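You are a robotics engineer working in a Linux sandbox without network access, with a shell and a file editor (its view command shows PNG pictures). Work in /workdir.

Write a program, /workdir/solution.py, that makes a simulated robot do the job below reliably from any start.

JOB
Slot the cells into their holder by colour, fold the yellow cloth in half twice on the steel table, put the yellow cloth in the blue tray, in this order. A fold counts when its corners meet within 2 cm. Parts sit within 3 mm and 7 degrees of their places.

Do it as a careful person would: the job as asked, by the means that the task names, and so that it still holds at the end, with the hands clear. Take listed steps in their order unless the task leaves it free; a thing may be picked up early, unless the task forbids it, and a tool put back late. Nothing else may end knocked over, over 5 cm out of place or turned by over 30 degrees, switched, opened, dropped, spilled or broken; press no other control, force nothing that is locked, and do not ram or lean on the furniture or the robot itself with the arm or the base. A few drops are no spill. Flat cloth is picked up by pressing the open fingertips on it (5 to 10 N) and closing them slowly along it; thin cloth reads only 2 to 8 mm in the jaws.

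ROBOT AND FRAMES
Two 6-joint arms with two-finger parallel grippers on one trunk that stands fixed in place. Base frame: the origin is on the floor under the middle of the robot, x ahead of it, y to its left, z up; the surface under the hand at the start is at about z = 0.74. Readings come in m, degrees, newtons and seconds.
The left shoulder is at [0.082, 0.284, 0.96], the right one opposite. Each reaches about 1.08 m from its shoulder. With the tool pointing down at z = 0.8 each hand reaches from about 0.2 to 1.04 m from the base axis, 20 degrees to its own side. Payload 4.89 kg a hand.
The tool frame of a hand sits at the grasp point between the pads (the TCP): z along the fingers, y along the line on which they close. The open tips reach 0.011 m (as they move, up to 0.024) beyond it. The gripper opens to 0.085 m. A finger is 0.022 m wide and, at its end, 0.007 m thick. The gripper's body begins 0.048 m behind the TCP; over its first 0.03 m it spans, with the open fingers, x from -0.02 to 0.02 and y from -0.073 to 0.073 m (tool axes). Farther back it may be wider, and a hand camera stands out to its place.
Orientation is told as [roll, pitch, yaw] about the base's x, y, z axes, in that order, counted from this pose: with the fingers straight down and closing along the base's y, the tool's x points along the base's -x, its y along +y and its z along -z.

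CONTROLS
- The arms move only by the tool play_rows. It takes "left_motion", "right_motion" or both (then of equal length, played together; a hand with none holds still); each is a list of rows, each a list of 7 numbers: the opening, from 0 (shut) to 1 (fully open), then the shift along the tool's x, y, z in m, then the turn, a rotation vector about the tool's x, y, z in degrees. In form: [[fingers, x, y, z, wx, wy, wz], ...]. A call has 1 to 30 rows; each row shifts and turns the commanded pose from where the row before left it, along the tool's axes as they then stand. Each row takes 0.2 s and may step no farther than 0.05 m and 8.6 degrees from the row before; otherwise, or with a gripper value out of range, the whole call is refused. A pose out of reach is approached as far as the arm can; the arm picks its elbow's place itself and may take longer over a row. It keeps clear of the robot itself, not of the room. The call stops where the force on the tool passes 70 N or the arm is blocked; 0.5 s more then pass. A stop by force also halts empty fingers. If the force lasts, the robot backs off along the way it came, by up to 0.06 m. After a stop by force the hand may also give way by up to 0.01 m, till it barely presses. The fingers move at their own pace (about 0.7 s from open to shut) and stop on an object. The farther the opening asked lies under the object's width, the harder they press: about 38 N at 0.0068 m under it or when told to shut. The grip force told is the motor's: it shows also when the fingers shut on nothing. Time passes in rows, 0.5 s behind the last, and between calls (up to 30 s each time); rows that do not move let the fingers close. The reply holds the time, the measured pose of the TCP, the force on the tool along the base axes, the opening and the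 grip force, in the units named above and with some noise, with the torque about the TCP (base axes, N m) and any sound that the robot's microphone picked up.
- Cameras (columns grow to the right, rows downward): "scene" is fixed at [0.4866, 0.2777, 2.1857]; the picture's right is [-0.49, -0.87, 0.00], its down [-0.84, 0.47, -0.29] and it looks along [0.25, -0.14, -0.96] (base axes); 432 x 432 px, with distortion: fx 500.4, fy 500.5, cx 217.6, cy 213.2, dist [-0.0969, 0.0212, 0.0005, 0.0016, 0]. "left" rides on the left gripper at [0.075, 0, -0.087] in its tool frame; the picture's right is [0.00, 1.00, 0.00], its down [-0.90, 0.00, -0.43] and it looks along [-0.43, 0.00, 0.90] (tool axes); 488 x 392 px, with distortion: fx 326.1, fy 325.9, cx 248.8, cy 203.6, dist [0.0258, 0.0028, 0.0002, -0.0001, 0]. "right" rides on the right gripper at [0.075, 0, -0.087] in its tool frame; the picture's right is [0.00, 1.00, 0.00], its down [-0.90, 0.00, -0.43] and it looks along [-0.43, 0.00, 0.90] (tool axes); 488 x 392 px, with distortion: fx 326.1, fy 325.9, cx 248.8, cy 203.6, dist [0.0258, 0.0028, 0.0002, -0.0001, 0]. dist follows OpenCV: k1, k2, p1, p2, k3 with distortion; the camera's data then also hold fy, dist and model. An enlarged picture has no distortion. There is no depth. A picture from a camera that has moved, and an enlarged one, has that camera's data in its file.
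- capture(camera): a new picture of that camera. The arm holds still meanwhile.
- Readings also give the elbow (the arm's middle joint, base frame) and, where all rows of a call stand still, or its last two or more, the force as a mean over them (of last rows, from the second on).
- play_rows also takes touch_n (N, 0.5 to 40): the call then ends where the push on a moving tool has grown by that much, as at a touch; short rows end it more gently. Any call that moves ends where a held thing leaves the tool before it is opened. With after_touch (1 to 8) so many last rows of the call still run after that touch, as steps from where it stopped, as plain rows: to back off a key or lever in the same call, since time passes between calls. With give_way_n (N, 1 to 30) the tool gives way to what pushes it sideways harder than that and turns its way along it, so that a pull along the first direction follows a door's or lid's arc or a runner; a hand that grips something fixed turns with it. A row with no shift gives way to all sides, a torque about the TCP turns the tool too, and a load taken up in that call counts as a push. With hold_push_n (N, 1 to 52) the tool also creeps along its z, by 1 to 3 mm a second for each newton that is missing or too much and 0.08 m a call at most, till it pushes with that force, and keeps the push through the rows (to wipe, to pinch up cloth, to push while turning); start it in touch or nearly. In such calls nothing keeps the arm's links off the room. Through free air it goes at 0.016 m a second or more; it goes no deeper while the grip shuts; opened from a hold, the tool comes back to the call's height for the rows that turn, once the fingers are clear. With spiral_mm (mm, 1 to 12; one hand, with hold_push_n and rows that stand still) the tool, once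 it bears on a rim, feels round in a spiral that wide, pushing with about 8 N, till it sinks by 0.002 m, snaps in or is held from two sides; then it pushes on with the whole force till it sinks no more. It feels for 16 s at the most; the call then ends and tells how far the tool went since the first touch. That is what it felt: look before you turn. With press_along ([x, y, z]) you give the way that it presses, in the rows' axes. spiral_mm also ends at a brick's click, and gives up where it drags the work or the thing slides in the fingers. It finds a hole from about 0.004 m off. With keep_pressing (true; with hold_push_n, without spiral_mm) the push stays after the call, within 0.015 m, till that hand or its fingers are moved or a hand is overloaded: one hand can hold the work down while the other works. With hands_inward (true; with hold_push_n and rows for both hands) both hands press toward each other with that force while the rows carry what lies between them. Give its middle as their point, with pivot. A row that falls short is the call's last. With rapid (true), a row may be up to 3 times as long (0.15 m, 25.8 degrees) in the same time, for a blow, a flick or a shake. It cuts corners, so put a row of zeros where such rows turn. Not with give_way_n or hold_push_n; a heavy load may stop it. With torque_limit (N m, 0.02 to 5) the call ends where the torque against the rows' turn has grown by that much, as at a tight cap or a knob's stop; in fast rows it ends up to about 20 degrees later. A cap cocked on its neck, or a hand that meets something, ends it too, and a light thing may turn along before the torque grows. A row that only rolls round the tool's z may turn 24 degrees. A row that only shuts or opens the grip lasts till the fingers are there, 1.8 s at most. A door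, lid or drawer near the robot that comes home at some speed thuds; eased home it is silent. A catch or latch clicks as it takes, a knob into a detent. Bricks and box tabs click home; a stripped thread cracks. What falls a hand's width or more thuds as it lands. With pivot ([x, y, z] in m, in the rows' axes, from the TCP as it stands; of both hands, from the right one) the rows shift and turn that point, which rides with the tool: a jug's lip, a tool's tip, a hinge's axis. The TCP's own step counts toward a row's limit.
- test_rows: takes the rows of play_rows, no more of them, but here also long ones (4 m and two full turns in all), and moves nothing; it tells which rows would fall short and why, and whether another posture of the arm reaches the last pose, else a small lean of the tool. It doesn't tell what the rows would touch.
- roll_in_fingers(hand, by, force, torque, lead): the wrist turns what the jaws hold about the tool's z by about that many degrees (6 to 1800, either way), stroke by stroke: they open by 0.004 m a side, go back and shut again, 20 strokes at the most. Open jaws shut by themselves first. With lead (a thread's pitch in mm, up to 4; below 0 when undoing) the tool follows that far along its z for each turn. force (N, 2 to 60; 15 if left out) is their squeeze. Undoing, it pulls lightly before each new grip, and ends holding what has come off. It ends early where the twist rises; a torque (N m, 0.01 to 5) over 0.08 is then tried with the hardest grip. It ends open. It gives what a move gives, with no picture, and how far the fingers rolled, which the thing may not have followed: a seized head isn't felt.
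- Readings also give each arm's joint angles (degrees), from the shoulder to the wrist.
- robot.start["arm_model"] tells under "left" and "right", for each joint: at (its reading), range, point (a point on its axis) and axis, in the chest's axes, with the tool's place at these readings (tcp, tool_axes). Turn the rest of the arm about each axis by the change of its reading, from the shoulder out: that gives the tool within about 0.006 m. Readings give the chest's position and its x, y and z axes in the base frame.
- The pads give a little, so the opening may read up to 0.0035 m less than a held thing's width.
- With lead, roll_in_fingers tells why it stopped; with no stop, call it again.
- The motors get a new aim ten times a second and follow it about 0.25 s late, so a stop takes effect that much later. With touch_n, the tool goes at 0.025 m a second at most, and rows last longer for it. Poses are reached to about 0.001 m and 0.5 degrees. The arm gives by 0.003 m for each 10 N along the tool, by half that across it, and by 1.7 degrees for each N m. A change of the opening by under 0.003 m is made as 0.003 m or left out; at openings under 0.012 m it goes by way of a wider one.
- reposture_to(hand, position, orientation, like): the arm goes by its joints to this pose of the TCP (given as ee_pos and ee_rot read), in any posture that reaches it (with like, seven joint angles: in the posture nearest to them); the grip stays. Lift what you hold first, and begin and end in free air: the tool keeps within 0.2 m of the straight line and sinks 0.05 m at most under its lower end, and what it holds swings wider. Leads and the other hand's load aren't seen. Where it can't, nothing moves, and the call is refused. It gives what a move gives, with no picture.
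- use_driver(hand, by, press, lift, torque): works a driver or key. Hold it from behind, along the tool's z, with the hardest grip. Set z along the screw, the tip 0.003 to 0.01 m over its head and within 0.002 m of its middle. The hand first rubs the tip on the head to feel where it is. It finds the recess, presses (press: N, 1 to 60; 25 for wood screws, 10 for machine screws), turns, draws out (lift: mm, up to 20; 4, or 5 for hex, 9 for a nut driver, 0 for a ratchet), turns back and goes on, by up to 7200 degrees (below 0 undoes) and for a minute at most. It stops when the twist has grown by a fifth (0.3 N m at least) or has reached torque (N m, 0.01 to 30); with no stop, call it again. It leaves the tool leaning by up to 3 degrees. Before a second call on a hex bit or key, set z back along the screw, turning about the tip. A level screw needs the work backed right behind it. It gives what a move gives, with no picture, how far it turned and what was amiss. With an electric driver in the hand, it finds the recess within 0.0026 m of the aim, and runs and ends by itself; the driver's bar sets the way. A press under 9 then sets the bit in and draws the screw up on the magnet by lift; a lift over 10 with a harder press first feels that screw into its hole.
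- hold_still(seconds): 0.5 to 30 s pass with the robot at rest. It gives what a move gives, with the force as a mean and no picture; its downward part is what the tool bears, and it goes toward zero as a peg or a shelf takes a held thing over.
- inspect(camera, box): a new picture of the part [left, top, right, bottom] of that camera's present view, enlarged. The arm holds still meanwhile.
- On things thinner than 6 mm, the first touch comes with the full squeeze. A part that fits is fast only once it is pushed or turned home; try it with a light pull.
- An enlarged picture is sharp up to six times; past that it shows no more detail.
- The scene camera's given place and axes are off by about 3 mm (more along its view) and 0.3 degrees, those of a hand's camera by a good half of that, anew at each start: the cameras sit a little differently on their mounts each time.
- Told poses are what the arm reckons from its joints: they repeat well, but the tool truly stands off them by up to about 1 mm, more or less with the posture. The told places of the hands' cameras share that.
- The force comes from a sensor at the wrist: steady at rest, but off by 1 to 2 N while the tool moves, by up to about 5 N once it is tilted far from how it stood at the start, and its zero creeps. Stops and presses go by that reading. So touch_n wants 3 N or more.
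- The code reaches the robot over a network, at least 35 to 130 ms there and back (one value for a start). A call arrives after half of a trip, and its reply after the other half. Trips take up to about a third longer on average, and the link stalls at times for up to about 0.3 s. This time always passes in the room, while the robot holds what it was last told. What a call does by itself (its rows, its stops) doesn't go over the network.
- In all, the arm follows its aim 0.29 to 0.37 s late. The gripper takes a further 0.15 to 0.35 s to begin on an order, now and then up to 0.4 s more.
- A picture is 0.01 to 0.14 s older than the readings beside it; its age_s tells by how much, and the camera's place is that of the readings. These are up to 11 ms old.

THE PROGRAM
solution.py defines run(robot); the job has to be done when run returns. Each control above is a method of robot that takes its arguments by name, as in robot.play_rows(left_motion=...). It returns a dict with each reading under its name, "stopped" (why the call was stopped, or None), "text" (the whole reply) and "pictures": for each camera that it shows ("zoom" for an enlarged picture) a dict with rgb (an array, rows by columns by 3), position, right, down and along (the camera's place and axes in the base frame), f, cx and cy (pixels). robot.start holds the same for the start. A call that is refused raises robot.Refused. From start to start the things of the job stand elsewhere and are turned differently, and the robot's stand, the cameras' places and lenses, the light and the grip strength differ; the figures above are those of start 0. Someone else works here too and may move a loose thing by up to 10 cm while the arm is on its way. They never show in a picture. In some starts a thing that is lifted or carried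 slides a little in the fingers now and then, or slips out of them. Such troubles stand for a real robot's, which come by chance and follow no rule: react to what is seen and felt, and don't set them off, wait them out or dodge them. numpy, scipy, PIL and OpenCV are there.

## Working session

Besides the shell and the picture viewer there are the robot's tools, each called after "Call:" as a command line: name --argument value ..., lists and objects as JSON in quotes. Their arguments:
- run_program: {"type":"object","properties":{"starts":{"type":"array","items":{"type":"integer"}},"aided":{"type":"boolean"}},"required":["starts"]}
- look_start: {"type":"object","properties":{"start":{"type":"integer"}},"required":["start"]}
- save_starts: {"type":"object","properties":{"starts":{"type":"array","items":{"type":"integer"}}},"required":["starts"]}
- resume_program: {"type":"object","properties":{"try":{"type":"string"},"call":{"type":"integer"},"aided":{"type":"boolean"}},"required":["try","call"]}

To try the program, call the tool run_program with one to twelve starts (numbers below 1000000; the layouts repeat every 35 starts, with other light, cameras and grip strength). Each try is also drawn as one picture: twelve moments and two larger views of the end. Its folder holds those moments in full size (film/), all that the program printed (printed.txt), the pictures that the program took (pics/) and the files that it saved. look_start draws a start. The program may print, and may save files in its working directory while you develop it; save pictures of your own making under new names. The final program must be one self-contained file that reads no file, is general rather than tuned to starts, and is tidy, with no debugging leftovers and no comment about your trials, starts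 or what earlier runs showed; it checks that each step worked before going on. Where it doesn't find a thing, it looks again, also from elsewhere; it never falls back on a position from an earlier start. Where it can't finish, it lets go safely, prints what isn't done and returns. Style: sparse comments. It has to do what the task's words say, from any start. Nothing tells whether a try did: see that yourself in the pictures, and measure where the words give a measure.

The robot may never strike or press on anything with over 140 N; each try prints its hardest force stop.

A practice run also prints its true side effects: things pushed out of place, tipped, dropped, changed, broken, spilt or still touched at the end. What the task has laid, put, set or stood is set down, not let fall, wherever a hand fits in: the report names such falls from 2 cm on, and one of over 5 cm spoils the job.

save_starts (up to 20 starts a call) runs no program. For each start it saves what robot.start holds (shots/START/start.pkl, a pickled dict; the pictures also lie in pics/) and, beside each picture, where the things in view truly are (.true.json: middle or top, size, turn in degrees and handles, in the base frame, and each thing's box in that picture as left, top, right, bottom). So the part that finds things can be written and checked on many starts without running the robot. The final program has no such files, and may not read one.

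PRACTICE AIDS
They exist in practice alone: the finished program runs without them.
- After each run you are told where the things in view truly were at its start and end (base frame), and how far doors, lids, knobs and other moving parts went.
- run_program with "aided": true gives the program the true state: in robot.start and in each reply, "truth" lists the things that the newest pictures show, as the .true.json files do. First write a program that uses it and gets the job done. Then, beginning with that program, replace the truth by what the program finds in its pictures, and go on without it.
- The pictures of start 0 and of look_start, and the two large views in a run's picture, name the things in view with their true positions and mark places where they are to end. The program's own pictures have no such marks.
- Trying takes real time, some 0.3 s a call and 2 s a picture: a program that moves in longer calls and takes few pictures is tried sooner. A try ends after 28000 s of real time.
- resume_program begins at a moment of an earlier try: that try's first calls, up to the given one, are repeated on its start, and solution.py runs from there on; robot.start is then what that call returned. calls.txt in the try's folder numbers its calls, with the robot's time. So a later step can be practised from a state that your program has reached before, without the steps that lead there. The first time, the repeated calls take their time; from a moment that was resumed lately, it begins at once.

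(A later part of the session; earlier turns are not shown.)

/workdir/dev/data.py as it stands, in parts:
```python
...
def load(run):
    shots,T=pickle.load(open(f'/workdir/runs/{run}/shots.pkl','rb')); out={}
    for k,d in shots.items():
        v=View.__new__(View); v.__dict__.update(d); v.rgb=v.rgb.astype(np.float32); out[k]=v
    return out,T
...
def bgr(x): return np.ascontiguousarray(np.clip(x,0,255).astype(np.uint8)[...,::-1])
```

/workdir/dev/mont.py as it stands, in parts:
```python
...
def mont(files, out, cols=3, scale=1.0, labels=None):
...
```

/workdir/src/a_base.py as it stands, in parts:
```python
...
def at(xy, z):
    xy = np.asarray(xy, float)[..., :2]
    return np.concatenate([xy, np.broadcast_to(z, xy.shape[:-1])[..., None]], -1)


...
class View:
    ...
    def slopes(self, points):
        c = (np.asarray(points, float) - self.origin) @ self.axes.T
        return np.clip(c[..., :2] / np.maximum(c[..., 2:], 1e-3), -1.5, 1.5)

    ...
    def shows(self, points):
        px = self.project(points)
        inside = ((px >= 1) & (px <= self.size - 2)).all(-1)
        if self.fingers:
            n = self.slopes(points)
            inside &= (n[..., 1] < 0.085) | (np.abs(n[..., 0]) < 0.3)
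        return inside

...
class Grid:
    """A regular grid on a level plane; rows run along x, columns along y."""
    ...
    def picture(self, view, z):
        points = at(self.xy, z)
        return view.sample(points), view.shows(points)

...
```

```bash
cd /workdir; cat dev/data.py; echo ------; cat dev/d1.py; echo ------; cat dev/lib1.py; echo -----; cat dev/pre.py; echo -----; cat dev/pre2.py; echo -----; cat dev/e12.py
```

```text
import sys,pickle,json,glob,os,cv2,numpy as np
sys.path.insert(0,'/workdir/dev')
from mont import mont
from truth import truth,start
def source(*names):
    return "\n".join(open(f).read() for f in sorted(glob.glob('/workdir/src/*.py')) if not names or os.path.basename(f)[0] in names)
exec(source())
np.set_printoptions(precision=4,suppress=True,linewidth=200)
def load(run):
    shots,T=pickle.load(open(f'/workdir/runs/{run}/shots.pkl','rb')); out={}
    for k,d in shots.items():
        v=View.__new__(View); v.__dict__.update(d); v.rgb=v.rgb.astype(np.float32); out[k]=v
    return out,T
def pic(path):
    j=json.load(open(path[:-4]+'.json')); j['rgb']=cv2.imread(path)[...,::-1]
    return View(j,fingers='zoom' not in path and 'scene' not in path)
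def pics(run): return {os.path.basename(f)[:-4]:pic(f) for f in sorted(glob.glob(f'/workdir/runs/{run}/pics/*.png'))}
def bgr(x): return np.ascontiguousarray(np.clip(x,0,255).astype(np.uint8)[...,::-1])
------

import pickle
def run(robot):
    a=Arms(robot); shots={}; truth={}
    def keep(name,v):
        v.rgb=v.rgb.astype(np.uint8); shots[name]=v.__dict__
        for t in a.state.get("truth") or []: truth[t["name"]]=t
    for i,(x,y) in enumerate([(0.56,0.5),(0.68,0.28),(0.62,0.06)]):
        a.move({"left":([x,y,1.12],downward(0,-5),OPEN),"right":([x,y-0.6,1.12],downward(0,-5),OPEN)})
        for h in HANDS: keep(f"over{i}{h}",a.look(h))
    H=np.array(truth["wooden cell holder"]["centre"]); E=H[0]-0.29
    c=np.array(truth["yellow cloth"]["centre"])
    a.move({"left":([0.6,0.4,1.05],downward()),"right":a.viewpoint("right",at(c,0.74),0.40,0,-15)}); keep("cloth",a.look("right"))
    a.move({"right":([0.55,-0.45,1.05],downward())})
    k=0
    for x,ys in ((E+0.09,(-0.27,-0.09,0.09,0.27)),(E+0.26,(0.27,0.09,-0.09,-0.27))):
        for y in ys:
            p=a.viewpoint("left",np.array([x,H[1]+y,0.74]),0.36,0,-10)
            if p is None: continue
            a.move({"left":p}); keep(f"survey{k}",a.look("left")); k+=1
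    a.move({"left":a.viewpoint("left",at(H,0.766),0.22,0,-5)}); keep("holder",a.look("left"))
    names=[n for n in truth if "reference" in n]; rest=[n for n in names if n.split()[0] not in("grey","black","white")]
    rng=np.random.default_rng(int(c[0]*1e4))
    for n in [n for n in names if n not in rest]+list(rng.choice(rest,2,replace=False)):
        t=truth[n]; p=at(t["centre"],0.775); base=wrap(t["yaw"]+45,90)
        for j,yaw in enumerate((base,base+90 if base<0 else base-90)):
            q=a.viewpoint("left",p,0.185,yaw,15)
            if q is None: continue
            a.move({"left":q}); keep(f"{n.split()[0]}{j}",a.zoom("left",p,0.03))
    pickle.dump((shots,truth),open("shots.pkl","wb"))
------
import time, pickle
import cv2
import numpy as np
from scipy.spatial.transform import Rotation as Rot
np.set_printoptions(precision=4, suppress=True, linewidth=200)
DOWN = np.diag([-1.0, 1.0, -1.0])
HANDS = ("left", "right")
TOP=0.74; TIP=0.0245
LOG=[]
T0=time.time()
def log(*a):
    with open("log.txt","a") as f: print(*a,file=f)
def unit(v): v=np.array(v,float); return v/np.linalg.norm(v)
def rot(roll=0, pitch=0, yaw=0):
    return Rot.from_euler("xyz", [roll, pitch, yaw], degrees=True).as_matrix() @ DOWN
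def tipped(p,R):
    """TCP for the lowest part of the tips at p."""
    drop=0.011*abs(R[2,0])
    return np.array(p,float)-R[:,2]*TIP+[0,0,drop]
def remark(rep):
    return " | ".join(l for l in rep["text"].split("\n") if not l.startswith(("left_","right_","time","chest","left joints","right joints")))[:400]
class Bot:
    strict=True
    def __init__(s, robot):
        s.r = robot; s.last = dict(robot.start); s.grip = {h: (0.0 if s.last[h+"_gripper_force"]>10 else min(1.0, s.last[h + "_gripper_width"] / 0.085)) for h in HANDS}; s.shots = {}
    def pose(s, h):
        return np.array(s.last[h + "_ee_pos"]), rot(*s.last[h + "_ee_rot"])
    def note(s, rep):
        s.last.update(rep); return rep
    def path(s, ways, step=0.045, turn=8.0, hold=0, **kw):
        """ways: list of {hand:(p,R[,grip])} ; optional key step"""
        hands=[h for h in HANDS if any(h in w for w in ways)]
        at={h:s.pose(h) for h in hands}; rows={h:[] for h in hands}
        for way in ways:
            n=way.get("rows",1); plan={}
            for h in hands:
                p0,R0=at[h]; g=way.get(h,(None,None))
                p1 = p0 if g[0] is None else np.array(g[0], float)
                R1 = R0 if g[1] is None else g[1]
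                if len(g) > 2: s.grip[h] = g[2]
                w = Rot.from_matrix(R0.T @ R1).as_rotvec()
                n = max(n, int(np.ceil(np.linalg.norm(p1 - p0) / way.get("step",step))), int(np.ceil(np.degrees(np.linalg.norm(w)) / turn)))
                plan[h] = (p0, R0, p1, w); at[h]=(p1,R1)
            for h, (p0, R0, p1, w) in plan.items():
                rows[h] += [[float(x) for x in [s.grip[h], *((R0 @ Rot.from_rotvec(w * i / n).as_matrix()).T @ (p1 - p0) / n), *np.degrees(w / n)]] for i in range(n)]
        for h in hands: rows[h] += [[float(s.grip[h]), 0, 0, 0, 0, 0, 0]] * hold
        for i in range(0, len(rows[hands[0]]), 30):
            rep = s.note(s.r.play_rows(**{h + "_motion": r[i:i + 30] for h, r in rows.items()}, **kw))
            if rep["stopped"]: log("stopped:", rep["stopped"][:110]); break
        for h in hands:
            e=np.linalg.norm(s.pose(h)[0]-at[h][0])
            if e>0.008 and not rep["stopped"] and "hold_push_n" not in kw:
                log("SHORT",h,round(e,4),remark(rep),rep["left_joint angles"],rep["right_joint angles"])
                if s.strict: raise RuntimeError("short "+remark(rep))
        return rep
    def move(s, step=0.045, turn=8.0, hold=0, **kw):
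        way={h: kw.pop(h) for h in HANDS if h in kw}
        return s.path([way],step,turn,hold,**kw)
    def shot(s, cam, name=None, box=None):
        rep = s.note(s.r.capture(camera=cam) if box is None else s.r.inspect(camera=cam, box=box))
        p = rep["pictures"][cam if box is None else "zoom"]
        if name: s.shots[name] = p
        return p
    def dump(s):
        pickle.dump(s.shots, open("shots.pkl", "wb"))
    def show(b,tag):
        L=b.last; log(tag, L["time"], *[(L[h+"_ee_pos"], L[h+"_contact_force"],L[h+"_gripper_width"], L[h+"_gripper_force"]) for h in HANDS], round(time.time()-T0))
    def truth(b,name="yellow cloth"):
        for t in (b.last.get("truth") or []):
            if t["name"]==name: return t
    def pinch(b,spots,w=0.042,press=7,n=8):
        """spots {hand:(xy,R)}"""
        g=w/0.085
        b.path([{h:(tipped([*xy,TOP+0.06],R),R,g) for h,(xy,R) in spots.items()},
                {**{h:(tipped([*xy,TOP+0.002],R),R,g) for h,(xy,R) in spots.items()},"step":0.02}]); b.show("down")
        rows=[[float(x),0,0,0,0,0,0] for x in [g,*np.linspace(g,0,n),0,0]]
        b.note(b.r.play_rows(**{h+"_motion":rows for h in spots},hold_push_n=press))
        for h in spots: b.grip[h]=0
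        b.show("shut")
    def stretch(b,force=2.0,most=0.08):
        for i in range(int(most/0.006)):
            (pl,_),(pr,_)=b.pose("left"),b.pose("right"); u=unit(pl-pr)
            f=(np.array(b.last["right_contact_force"])-b.last["left_contact_force"])@u/2
            if f>force: break
            d=0.006 if f<0.7 else 0.002
            b.move(left=(pl+d*u,None),right=(pr-d*u,None))
        b.show("stretched")
        return np.linalg.norm(b.pose("left")[0]-b.pose("right")[0])
def corners(b):
    t=b.truth(); C=np.array(t["own_corners"]); 
    log("cloth",C.tolist(),"open",t["lies_open"],"top",t["top_z"],{k:v for k,v in t.items() if k not in("name","own_corners","corners","lies_open","top_z","centre")})
    return C
def survey(b,E,Y,x=0.12,z=1.08):
    b.move(left=([E+0.05,Y+0.33,1.0],rot()),right=([E+x,Y-0.04,z],rot(0,8,0),1.0))
    b.shot("right")
    return corners(b)
-----
def lean(yaw,tilt):
    return rot(0,-tilt,yaw)
def gaps(C):
    D=np.linalg.norm(C[:,None]-C[None],axis=2); return round(D.max(),4)
def first_fold(b,xend=0.17):
    tray=b.truth("cel tray")["top"]; E=tray[0]-0.21; Y=tray[1]+0.34; y=Y-0.04
    t=b.truth(); C=np.array(t["own_corners"])[:,:2]; m=np.array(t["centre"][:2])
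    pl=C[3]+0.028*unit(m-C[3]); pr=C[2]+0.025*unit(m-C[2]+[-0.03,0])
    e=pl-pr; yaw=np.degrees(np.arctan2(e[1],e[0]))-90
    R=rot(0,0,yaw)
    b.pinch({"left":(pl,R),"right":(pr,R)})
    b.path([dict(left=([*pl,0.85],R),right=([*pr,0.85],R),step=0.025),dict(left=([E+0.05,y+0.115,1.1],rot()),right=([E+0.05,y-0.115,1.1],rot()))],step=0.035); b.show("up")
    d=b.stretch()/2
    def both(x,z,R,d,R2=None,**k): return dict(left=(tipped([x,y+d,z],R),R),right=(tipped([x,y-d,z],R if R2 is None else R2),R if R2 is None else R2),**k)
    Rt=rot(0,-25,0)
    b.path([both(E-0.06,1.08,rot(),d),both(E-0.06,0.92,rot(),d),both(E+0.12,0.82,Rt,d,step=0.03),both(E+0.29,0.75,Rt,d,step=0.03)]); b.show("laid")
    b.path([dict(left=(None,None,0.4),right=(None,None,0.4),rows=3),both(E+0.29,0.85,Rt,d)])
    C=survey(b,E,Y)[:,:2]
    L=np.linalg.norm(C[0]-C[1]); log("L",L)
    v=unit(C[0]-C[1]); u=np.array([v[1],-v[0]])
    pl=C[0]+u*L/2-v*0.016; pr=C[1]+u*L/2+v*0.016
    yaw=np.degrees(np.arctan2(u[1],u[0]))
    Rl=rot(0,0,yaw-90); Rr=rot(0,0,yaw+90)
    b.move(left=([pl[0],pl[1],0.9],Rl,0.5),right=([pr[0],pr[1],0.9],Rr,0.5))
    b.pinch({"left":(pl,Rl),"right":(pr,Rr)})
    d=L/2-0.012
    Rl2,Rr2=rot(0,0,-90),rot(0,0,90)
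    b.path([dict(left=([*pl,0.80],Rl),right=([*pr,0.80],Rr),step=0.015),dict(left=([*pl,0.95],Rl),right=([*pr,0.95],Rr),step=0.03),both(E-0.04,0.93,Rl2,d,Rr2)],step=0.035); b.show("up")
    b.path([both(E-0.04,0.84,Rl2,d,Rr2),both(E+0.08,0.78,Rl2,d,Rr2),both(E+xend,0.748,Rl2,d,Rr2)],step=0.025); b.show("laid")
    b.path([dict(left=(None,None,0.25),right=(None,None,0.25),rows=3),both(E+xend,0.85,Rl2,d,Rr2,step=0.03)])
    C=survey(b,E,Y,0.1,0.98)
    return tray,E,Y,y,C,int(round(m[0]*1000))
-----
SIDE={"left":1,"right":-1}
def front(h,toe,dip,yaw=0):
    """jaws closing up and down, toed in by toe, then dipped about the base y"""
    s=SIDE[h]
    R=(Rot.from_euler("yz",[dip,yaw],degrees=True)*Rot.from_euler("yz",[-90,-s*toe],degrees=True)).as_matrix()
    return R@rot(0,0,-90*s)
def tip(p,R): return np.array(p,float)-R[:,2]*TIP
def slide(b,c,yaw,c2,yaw2,h="right",press=4,w=1.0):
    R=rot(0,0,yaw)
    b.path([{h:([*c,0.81],R,w)},{h:([*c,TOP+0.011+0.006],R),"step":0.02}])
    b.path([{h:(None,None),"rows":3}],hold_push_n=press)
    z=b.pose(h)[0][2]
    b.path([{h:([*c2,z],rot(0,0,yaw2))}],turn=5,step=0.015,hold_push_n=press); b.show("slid")
    b.path([{h:([*c2,0.80],None),"step":0.03}])

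def layout(b):
    if b.truth("blue tray") is None or b.truth() is None: b.shot("right")
    if b.truth("blue tray") is None: b.shot("scene")
    tray=b.truth("blue tray")["centre"]; E=tray[0]-0.21; Y=tray[1]+0.34
    return tray,E,Y,Y-0.04
-----
def held(b,*hs):
    for h in hs:
        if b.last[h+"_gripper_width"]<0.0008: raise RuntimeError("empty "+h)
def tiplen(w): f=w/0.085; return 0.0245-0.0135*(0.8*f*f+0.2*f)
def lower(p,R,w):
    up=R[:,1]*np.sign(R[2,1]); return np.array(p,float)+up*w/2-R[:,2]*tiplen(w)
def scoop(b,spots,w=0.05):
    """spots {hand:(tip xy,R)}"""
    def at(dx,z,w,g=None,**k): return {**{h:(lower([p[0]+dx,p[1],TOP+z],R,w),R,(w if g is None else g)/0.085) for h,(p,R) in spots.items()},**k}
    b.path([at(-0.05,0.04,w),at(-0.035,-0.03,w),at(0.001,-0.03,w,step=0.02),at(0,0.002,w,step=0.01)]); b.show("under"); b.shot("right")
    ws=np.linspace(w,0,8)
    b.path([at(0,0.002,max(a,0.003),c) for a,c in zip(ws,list(ws[1:])+[0])],hold=2); b.show("clamped"); b.shot("right")
    held(b,*spots)
def feel_edge(b,E,y):
    R=rot(0,0,0)
    b.path([dict(right=([E-0.04,y,0.82],R,0.0)),dict(right=([E-0.035,y,0.752],R))])
    b.path([dict(right=([E+0.0,y,0.752],R))],step=0.004,touch_n=4); b.show("edge")
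    print("edge",round(b.pose("right")[0][0]+0.011-E,4),b.last["right_contact_force"])
    b.path([dict(right=([E-0.04,y,0.755],R)),dict(right=([E-0.04,y,0.85],R,1.0))])
def second_fold(b,tray,E,Y,y,C):
    C=C[:,:2]
    mid=C.mean(0); v=unit(C[0]+C[3]-C[1]-C[2]); u=np.array([v[1],-v[0]]); yaw=np.degrees(np.arctan2(u[1],u[0]))
    slide(b,mid+u*0.079,yaw,[E+0.1575-0.033,y],92)
    C=survey(b,E,Y,0.08,1.0); print("turned",(C-[E,y,0]).round(3).tolist())
    yr=(C[0,1]+C[3,1])/2; yc=yr+0.079; d=0.079-0.02
    def at(x,z,dip,g=None,**k):
        return {**{h:(tip([E+x,yc+SIDE[h]*d,TOP+z],front(h,15,dip)),front(h,15,dip))+(() if g is None else (g,)) for h in HANDS},**k}
    b.path([dict(right=([E-0.05,yc-0.15,0.95],rot(0,0,90),0.6),left=([E-0.05,yc+0.15,0.95],rot(0,0,-90),0.6))])
    scoop(b,{h:([E-0.013,yc+SIDE[h]*d],front(h,15,26)) for h in HANDS})
    b.path([at(0.0,0.06,45),at(0.03,0.2,70),at(0.0,0.31,90),at(-0.05,0.31,90)],step=0.03); b.show("hang")
    b.path([at(-0.05,0.2,90),at(0.1,0.13,80),at(0.295,0.05,60)],step=0.025); b.show("drag")
    b.path([at(0.2,0.09,60),at(0.12,0.06,65),at(0.06,0.04,70)],step=0.02); b.shot("left"); b.shot("right"); print("hover",(corners(b)-[E,yc,0]).round(3).tolist())
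    b.path([at(0.045,0.018,70)],step=0.01); b.show("back")
    b.path([at(0.045,0.018,70,g) for g in (0.2,0.4,0.6,0.8)],hold=2); b.shot("right"); print("open",(corners(b)-[E,yc,0]).round(3).tolist())
    b.path([at(0.04,0.06,70,step=0.02),dict(right=([E-0.02,yc-0.15,0.95],rot(0,0,90),1.0),left=([E-0.02,yc+0.2,0.95],rot(0,0,-90),1.0))])
    C=survey(b,E,Y,0.05,0.93); print("gap2",gaps(C),(C-[E,yc,0]).round(3).tolist())
    return C
def transfer(b,tray,E,Y,y,C):
    K=C[:,:2].mean(0); c=K+0.079
    slide(b,c,0,[E-0.04+0.1117,y],-46)
    C=survey(b,E,Y,0.0,0.93); print("slid",gaps(C),(C-[E,y,0]).round(3).tolist())
    yc=C[:,1].mean()
    def one(p,dip,yaw=0,g=None,**k):
        R=front("right",0,dip,yaw); return dict(right=(tip(p,R),R)+(() if g is None else (g,)),**k)
    b.path([dict(right=([E-0.05,yc,0.95],rot(0,0,90),0.6))])
    scoop(b,{"right":([E-0.01,yc],front("right",0,26))})
    b.path([one([E,yc,TOP+0.06],45),one([E+0.03,yc,TOP+0.17],70),one([E+0.05,yc,TOP+0.24],90)],step=0.025); b.show("hang")
    T=np.array([tray[0],tray[1],0.744]); e=unit([1,1,0]); up=np.array([0,0,1])
    b.path([one(T+e*0.09+up*0.24,90,45),one(T+e*0.085+up*0.185,90,45)],step=0.03)
    q=T-e*0.07+up*0.016
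    b.path([one(T+e*0.04+up*0.135,80,45),one(T-e*0.02+up*0.07,70,45),one(q,70,45)],step=0.015); b.show("laid")
    b.path([one(q,70,45,g) for g in (0.2,0.4,0.6,0.75)],hold=2); b.show("opened"); b.shot("right"); corners(b)
    b.path([one(q+up*0.05,70,45,step=0.015),dict(right=([T[0]-0.05,T[1],0.96],rot(),1))])
    b.shot("right"); C=corners(b); print("gap3",gaps(C),(C-T).round(3).tolist())
def run(robot):
    b = Bot(robot)
    tray,E,Y,y,C,var=first_fold(b)
    print("gap1",(C[3]-C[0]).round(3),(C[2]-C[1]).round(3))
    feel_edge(b,E,y)
    C=second_fold(b,tray,E,Y,y,C)
    if gaps(C)<0.05: transfer(b,tray,E,Y,y,C)
```

```bash
cd /workdir; cat dev/mont.py dev/truth.py; ls shots | head -50; ls runs/018_start3 runs/018_start3/pics; python3 -c "
exec(open('/workdir/dev/data.py').read())
V,T=load('018_start3')
for k,t in T.items(): print(k,{a:b for a,b in t.items() if a not in ('name','box','corners','handles')})
" | cut -c1-330
```

```text
import sys, cv2, numpy as np
def mont(files, out, cols=3, scale=1.0, labels=None):
    ims=[]
    for i,f in enumerate(files):
        im=cv2.imread(f) if isinstance(f,str) else f
        if scale!=1: im=cv2.resize(im,None,fx=scale,fy=scale,interpolation=cv2.INTER_CUBIC if scale>1 else cv2.INTER_AREA)
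        im=im.copy()
        lab=labels[i] if labels else (f if isinstance(f,str) else str(i))
        cv2.putText(im,str(lab)[-34:],(3,14),cv2.FONT_HERSHEY_SIMPLEX,0.45,(0,255,0),1)
        ims.append(im)
    H=max(i.shape[0] for i in ims);W=max(i.shape[1] for i in ims)
    rows=(len(ims)+cols-1)//cols
    M=np.zeros((rows*H,cols*W,3),np.uint8)
    for i,im in enumerate(ims):
        M[i//cols*H:i//cols*H+im.shape[0],i%cols*W:i%cols*W+im.shape[1]]=im
    cv2.imwrite(out,M)
if __name__=='__main__':
    mont(sys.argv[4:],sys.argv[1],int(sys.argv[2]),float(sys.argv[3]))
import json,pickle,numpy as np
def truth(s):
    T={}
    for c in ('scene','left','right'):
        for t in json.load(open(f'/workdir/shots/{s}/pics/000_{c}.true.json'))['things']:
            T.setdefault(t['name'],t)
    return T
def start(s): return pickle.load(open(f'/workdir/shots/{s}/start.pkl','rb'))
0
1
10
11
12
13
14
15
16
17
18
19
2
20
21
22
23
24
25
26
27
28
29
3
30
31
32
33
34
4
5
6
7
8
9
runs/018_start3:
calls.txt
film
film.png
pics
printed.txt
shots.pkl
solution.py

runs/018_start3/pics:
000_left.json
000_left.png
000_right.json
000_right.png
000_scene.json
000_scene.png
002_left.json
002_left.png
003_right.json
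003_right.png
006_left.json
006_left.png
007_right.json
007_right.png
009_left.json
009_left.png
010_right.json
010_right.png
013_right.json
013_right.png
017_left.json
017_left.png
019_left.json
019_left.png
021_left.json
021_left.png
024_left.json
024_left.png
026_left.json
026_left.png
028_left.json
028_left.png
031_left.json
031_left.png
033_left.json
033_left.png
035_left.json
035_left.png
038_zoom.json
038_zoom.png
040_zoom.json
040_zoom.png
043_zoom.json
043_zoom.png
045_zoom.json
045_zoom.png
048_zoom.json
048_zoom.png
050_zoom.json
050_zoom.png
053_zoom.json
053_zoom.png
055_zoom.json
055_zoom.png
058_zoom.json
058_zoom.png
060_zoom.json
060_zoom.png
red reference cell {'centre': [0.843, 0.384, 0.764], 'size': [0.012, 0.012, 0.048], 'yaw': 149.0, 'tilt': 0, 'foot_top_z': [0.74, 0.788]}
orange reference cell {'centre': [0.708, 0.18, 0.764], 'size': [0.012, 0.012, 0.048], 'yaw': 61.0, 'tilt': 0, 'foot_top_z': [0.74, 0.788]}
yellow reference cell {'centre': [0.843, -0.005, 0.764], 'size': [0.012, 0.012, 0.048], 'yaw': 94.0, 'tilt': 0, 'foot_top_z': [0.74, 0.788]}
green reference cell {'centre': [0.668, 0.222, 0.764], 'size': [0.012, 0.012, 0.048], 'yaw': 102.0, 'tilt': 0, 'foot_top_z': [0.74, 0.788]}
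blue reference cell {'centre': [0.711, 0.052, 0.764], 'size': [0.012, 0.012, 0.048], 'yaw': 117.0, 'tilt': 0, 'foot_top_z': [0.74, 0.788]}
purple reference cell {'centre': [0.829, 0.172, 0.764], 'size': [0.012, 0.012, 0.048], 'yaw': -167.0, 'tilt': 0, 'foot_top_z': [0.74, 0.788]}
pink reference cell {'centre': [0.757, 0.104, 0.764], 'size': [0.012, 0.012, 0.048], 'yaw': 64.0, 'tilt': 0, 'foot_top_z': [0.74, 0.788]}
white reference cell {'centre': [0.765, 0.287, 0.764], 'size': [0.012, 0.012, 0.048], 'yaw': -21.0, 'tilt': 0, 'foot_top_z': [0.74, 0.788]}
grey reference cell {'centre': [0.805, 0.107, 0.764], 'size': [0.012, 0.012, 0.048], 'yaw': -85.0, 'tilt': 0, 'foot_top_z': [0.74, 0.788]}
black reference cell {'centre': [0.757, 0.226, 0.764], 'size': [0.012, 0.012, 0.048], 'yaw': -89.0, 'tilt': 0, 'foot_top_z': [0.74, 0.788]}
yellow cloth {'centre': [0.87, -0.147, 0.756], 'top_z': 0.803, 'own_corners': [[0.876, -0.113, 0.741], [0.947, -0.179, 0.741], [0.89, -0.246, 0.741], [0.739, -0.064, 0.741]], 'lies_open': 0.31}
steel table {'top': [1.024, -0.11, 0.74], 'size': [1.38, 0.788], 'yaw': -90.0}
cel tray {'top': [0.84, -0.45, 0.744], 'size': [0.219, 0.219], 'yaw': -90.0}
blue tray {'centre': [0.84, -0.45, 0.751], 'size': [0.225, 0.225, 0.022], 'yaw': -90.0, 'tilt': 0, 'foot_top_z': [0.74, 0.762]}
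wooden cell holder {'centre': [0.91, 0.2, 0.753], 'size': [0.208, 0.096, 0.026], 'yaw': -90.0, 'tilt': 0, 'foot_top_z': [0.74, 0.766]}
leaflet {'centre': [1.112, 0.187, 0.873], 'size': [0.42, 0.193, 0.265], 'yaw': -94.0, 'tilt': 0, 'foot_top_z': [0.74, 1.005]}
```

View /workdir/start0/pics/000_scene.png

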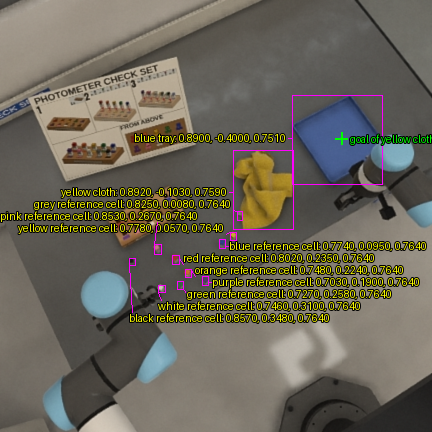

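```bash
cd /workdir; cat > /tmp/v.py <<'E'
exec(open('/workdir/dev/data.py').read())
V,T=load('018_start3')
ks=[k for k in V]
print(ks)
mont([bgr(V[k].rgb) for k in ks if k.startswith(('over','cloth','holder'))],'view/a.png',4,0.8,[k for k in ks if k.startswith(('over','cloth','holder'))])
mont([bgr(V[k].rgb) for k in ks if k.startswith('survey')],'view/b.png',4,0.8,[k for k in ks if k.startswith('survey')])
z=[k for k in ks if not k.startswith(('over','cloth','holder','survey'))]
mont([bgr(V[k].rgb) for k in z],'view/c.png',5,0.6,z)
E
python3 /tmp/v.py
```

```text
['over0left', 'over0right', 'over1left', 'over1right', 'over2left', 'over2right', 'cloth', 'survey0', 'survey1', 'survey2', 'survey3', 'survey4', 'survey5', 'survey6', 'survey7', 'holder', 'white0', 'white1', 'grey0', 'grey1', 'black0', 'black1', 'blue0', 'blue1', 'green0', 'green1']
```

View /workdir/view/a.png

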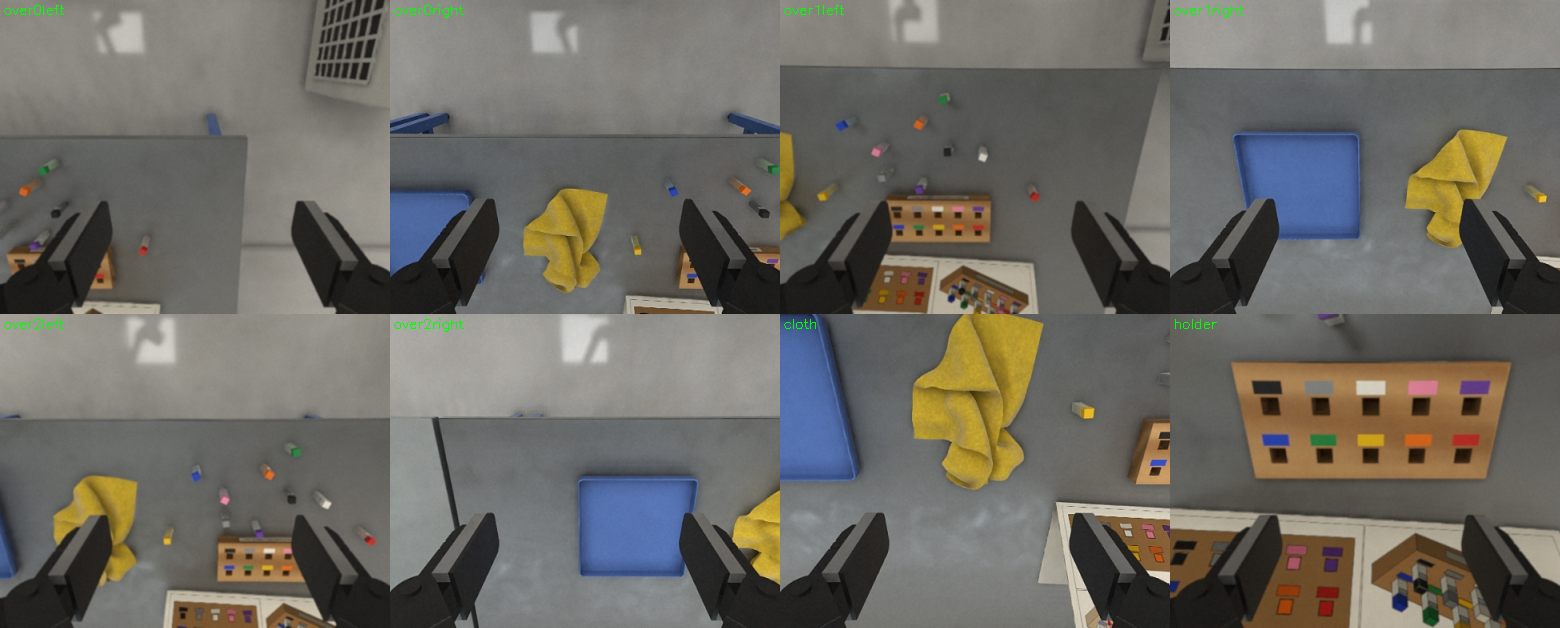

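View /workdir/view/b.png

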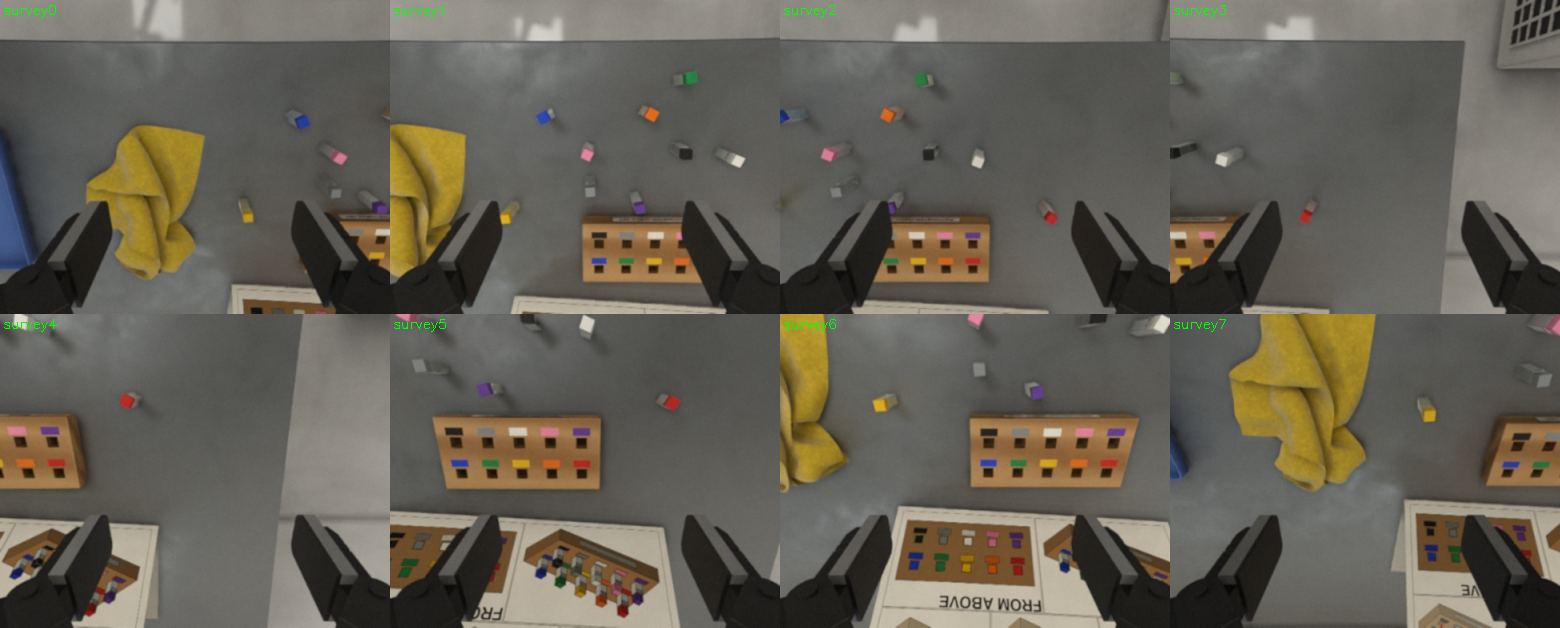

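View /workdir/view/c.png

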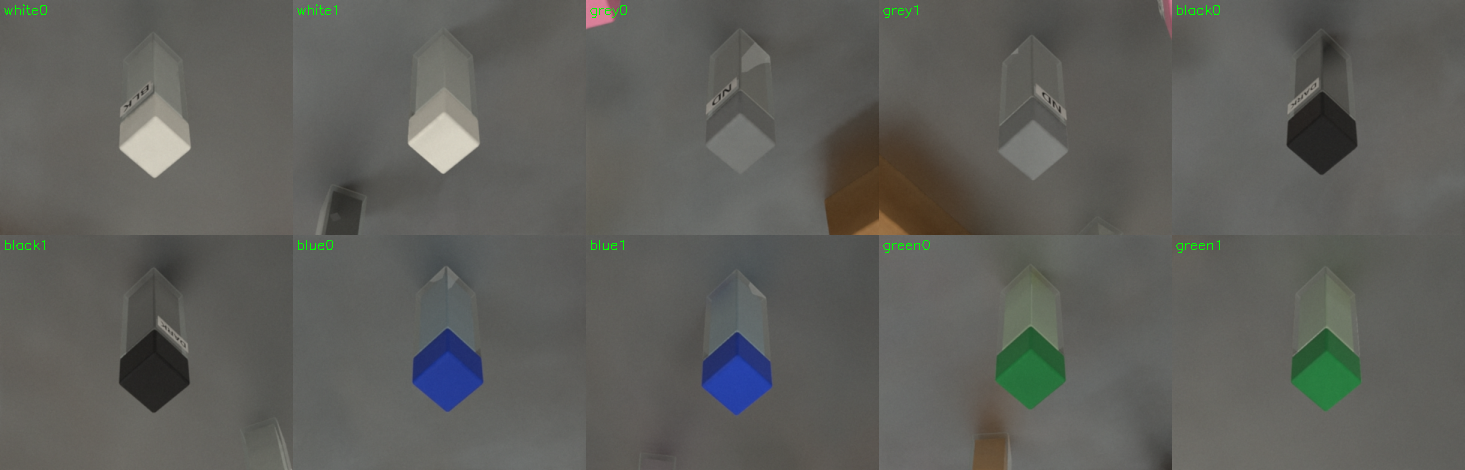

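```bash
cd /workdir; cat > /tmp/v.py <<'E'
exec(open('/workdir/dev/data.py').read())
def lc(c):
    l=np.log(np.asarray(c)+6); return np.array([l.mean(),l[0]-l[1],(l[0]+l[1])/2-l[2]]).round(2)
for s in (3,12,20,27,33):
    V,T=load(f'018_start{s}')
    H=np.array(T['wooden cell holder']['centre']); c=T['yellow cloth']['centre']; tr=T['blue tray']['centre']
    def col(v,p,z,r=0.003):
        g=Grid(np.array(p[:2])-r,np.array(p[:2])+r,r/4); return lc(np.median(g.picture(v,z)[0].reshape(-1,3),0))
    print(s,'table',col(V['holder'],H+[-0.08,0.1,0],0.74),'wood',col(V['holder'],H+[0.006,0.02,0],0.766),col(V['holder'],H+[0.04,0.06,0],0.766),'hole',col(V['holder'],H+[-0.0157,0,0],0.766),'| R table',col(V['cloth'],np.array(c)+[0,-0.15,0],0.74),'cloth',col(V['cloth'],c,0.76,0.03),'tray',col(V['over2right'],tr,0.74,0.03))
    if s in(3,27):
      for n,(dx,j) in zip('red orange yellow green blue purple pink white grey black'.split(),[(x,j) for x in (0.0265,-0.0157) for j in range(5)]):
        t=T[n+' reference cell']; p=at(t['centre'],0.788)
        v=min((v for k,v in V.items() if k.startswith('survey') and v.shows(p)),key=lambda v:np.linalg.norm(v.slopes(p)))
        print('  ',n,col(V['holder'],H+[dx-0.0145,0.0806-0.0403*j,0],0.766,0.002),col(v,p,0.788,0.002))
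E
python3 /tmp/v.py
```

```text
3 table [4.5  0.   0.04] wood [4.56 0.34 0.66] [4.8  0.27 0.57] hole [3.31 0.38 0.73] | R table [ 4.71 -0.03 -0.04] cloth [4.73 0.15 1.09] tray [ 4.84 -0.28 -0.55]
   red [4.26 1.33 0.84] [4.28 1.3  0.81]
   orange [4.49 0.72 1.52] [4.56 0.71 1.58]
   yellow [4.58 0.24 1.94] [4.6  0.23 1.67]
   green [ 4.26 -1.04  0.11] [ 4.34 -0.96  0.11]
   blue [ 4.39 -0.46 -1.11] [ 4.49 -0.45 -1.09]
   purple [ 4.57  0.44 -0.53] [ 4.62  0.44 -0.53]
   pink [5.1  0.53 0.1 ] [5.16 0.51 0.09]
   white [5.33 0.02 0.09] [5.31 0.03 0.08]
   grey [ 4.87 -0.01  0.03] [ 4.93 -0.01  0.02]
   black [3.77 0.02 0.03] [3.74 0.01 0.01]
12 table [4.56 0.05 0.08] wood [4.61 0.39 0.69] [4.87 0.32 0.6 ] hole [3.39 0.41 0.76] | R table [ 4.58 -0.03 -0.03] cloth [4.73 0.18 1.11] tray [ 4.82 -0.27 -0.55]
20 table [4.31 0.02 0.03] wood [4.46 0.31 0.58] [4.7  0.26 0.51] hole [3.19 0.36 0.72] | R table [ 4.7  -0.02 -0.01] cloth [4.67 0.16 1.06] tray [ 4.35 -0.09 -0.02]
27 table [ 4.28 -0.03  0.01] wood [4.39 0.32 0.66] [4.64 0.27 0.57] hole [3.25 0.32 0.66] | R table [ 4.48 -0.06 -0.04] cloth [4.44 0.17 1.16] tray [ 4.6  -0.3  -0.57]
   red [4.09 1.32 0.87] [4.21 1.28 0.82]
   orange [4.3  0.72 1.57] [4.51 0.7  1.49]
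   yellow [4.39 0.22 1.98] [4.54 0.21 1.74]
   green [ 4.12 -1.03  0.1 ] [ 4.22 -1.05  0.07]
   blue [ 4.26 -0.42 -1.08] [ 4.33 -0.47 -1.13]
   purple [ 4.42  0.42 -0.54] [ 4.4   0.43 -0.55]
   pink [4.93 0.53 0.09] [5.1  0.51 0.06]
   white [5.19 0.01 0.08] [5.33 0.   0.07]
   grey [ 4.71 -0.02  0.01] [ 4.83 -0.03  0.  ]
   black [ 3.64 -0.02  0.  ] [3.74 0.01 0.03]
33 table [ 4.31 -0.02 -0.  ] wood [4.4  0.3  0.59] [4.66 0.26 0.51] hole [3.14 0.34 0.73] | R table [ 4.34 -0.07 -0.1 ] cloth [4.42 0.15 1.01] tray [ 4.54 -0.24 -0.54]
```

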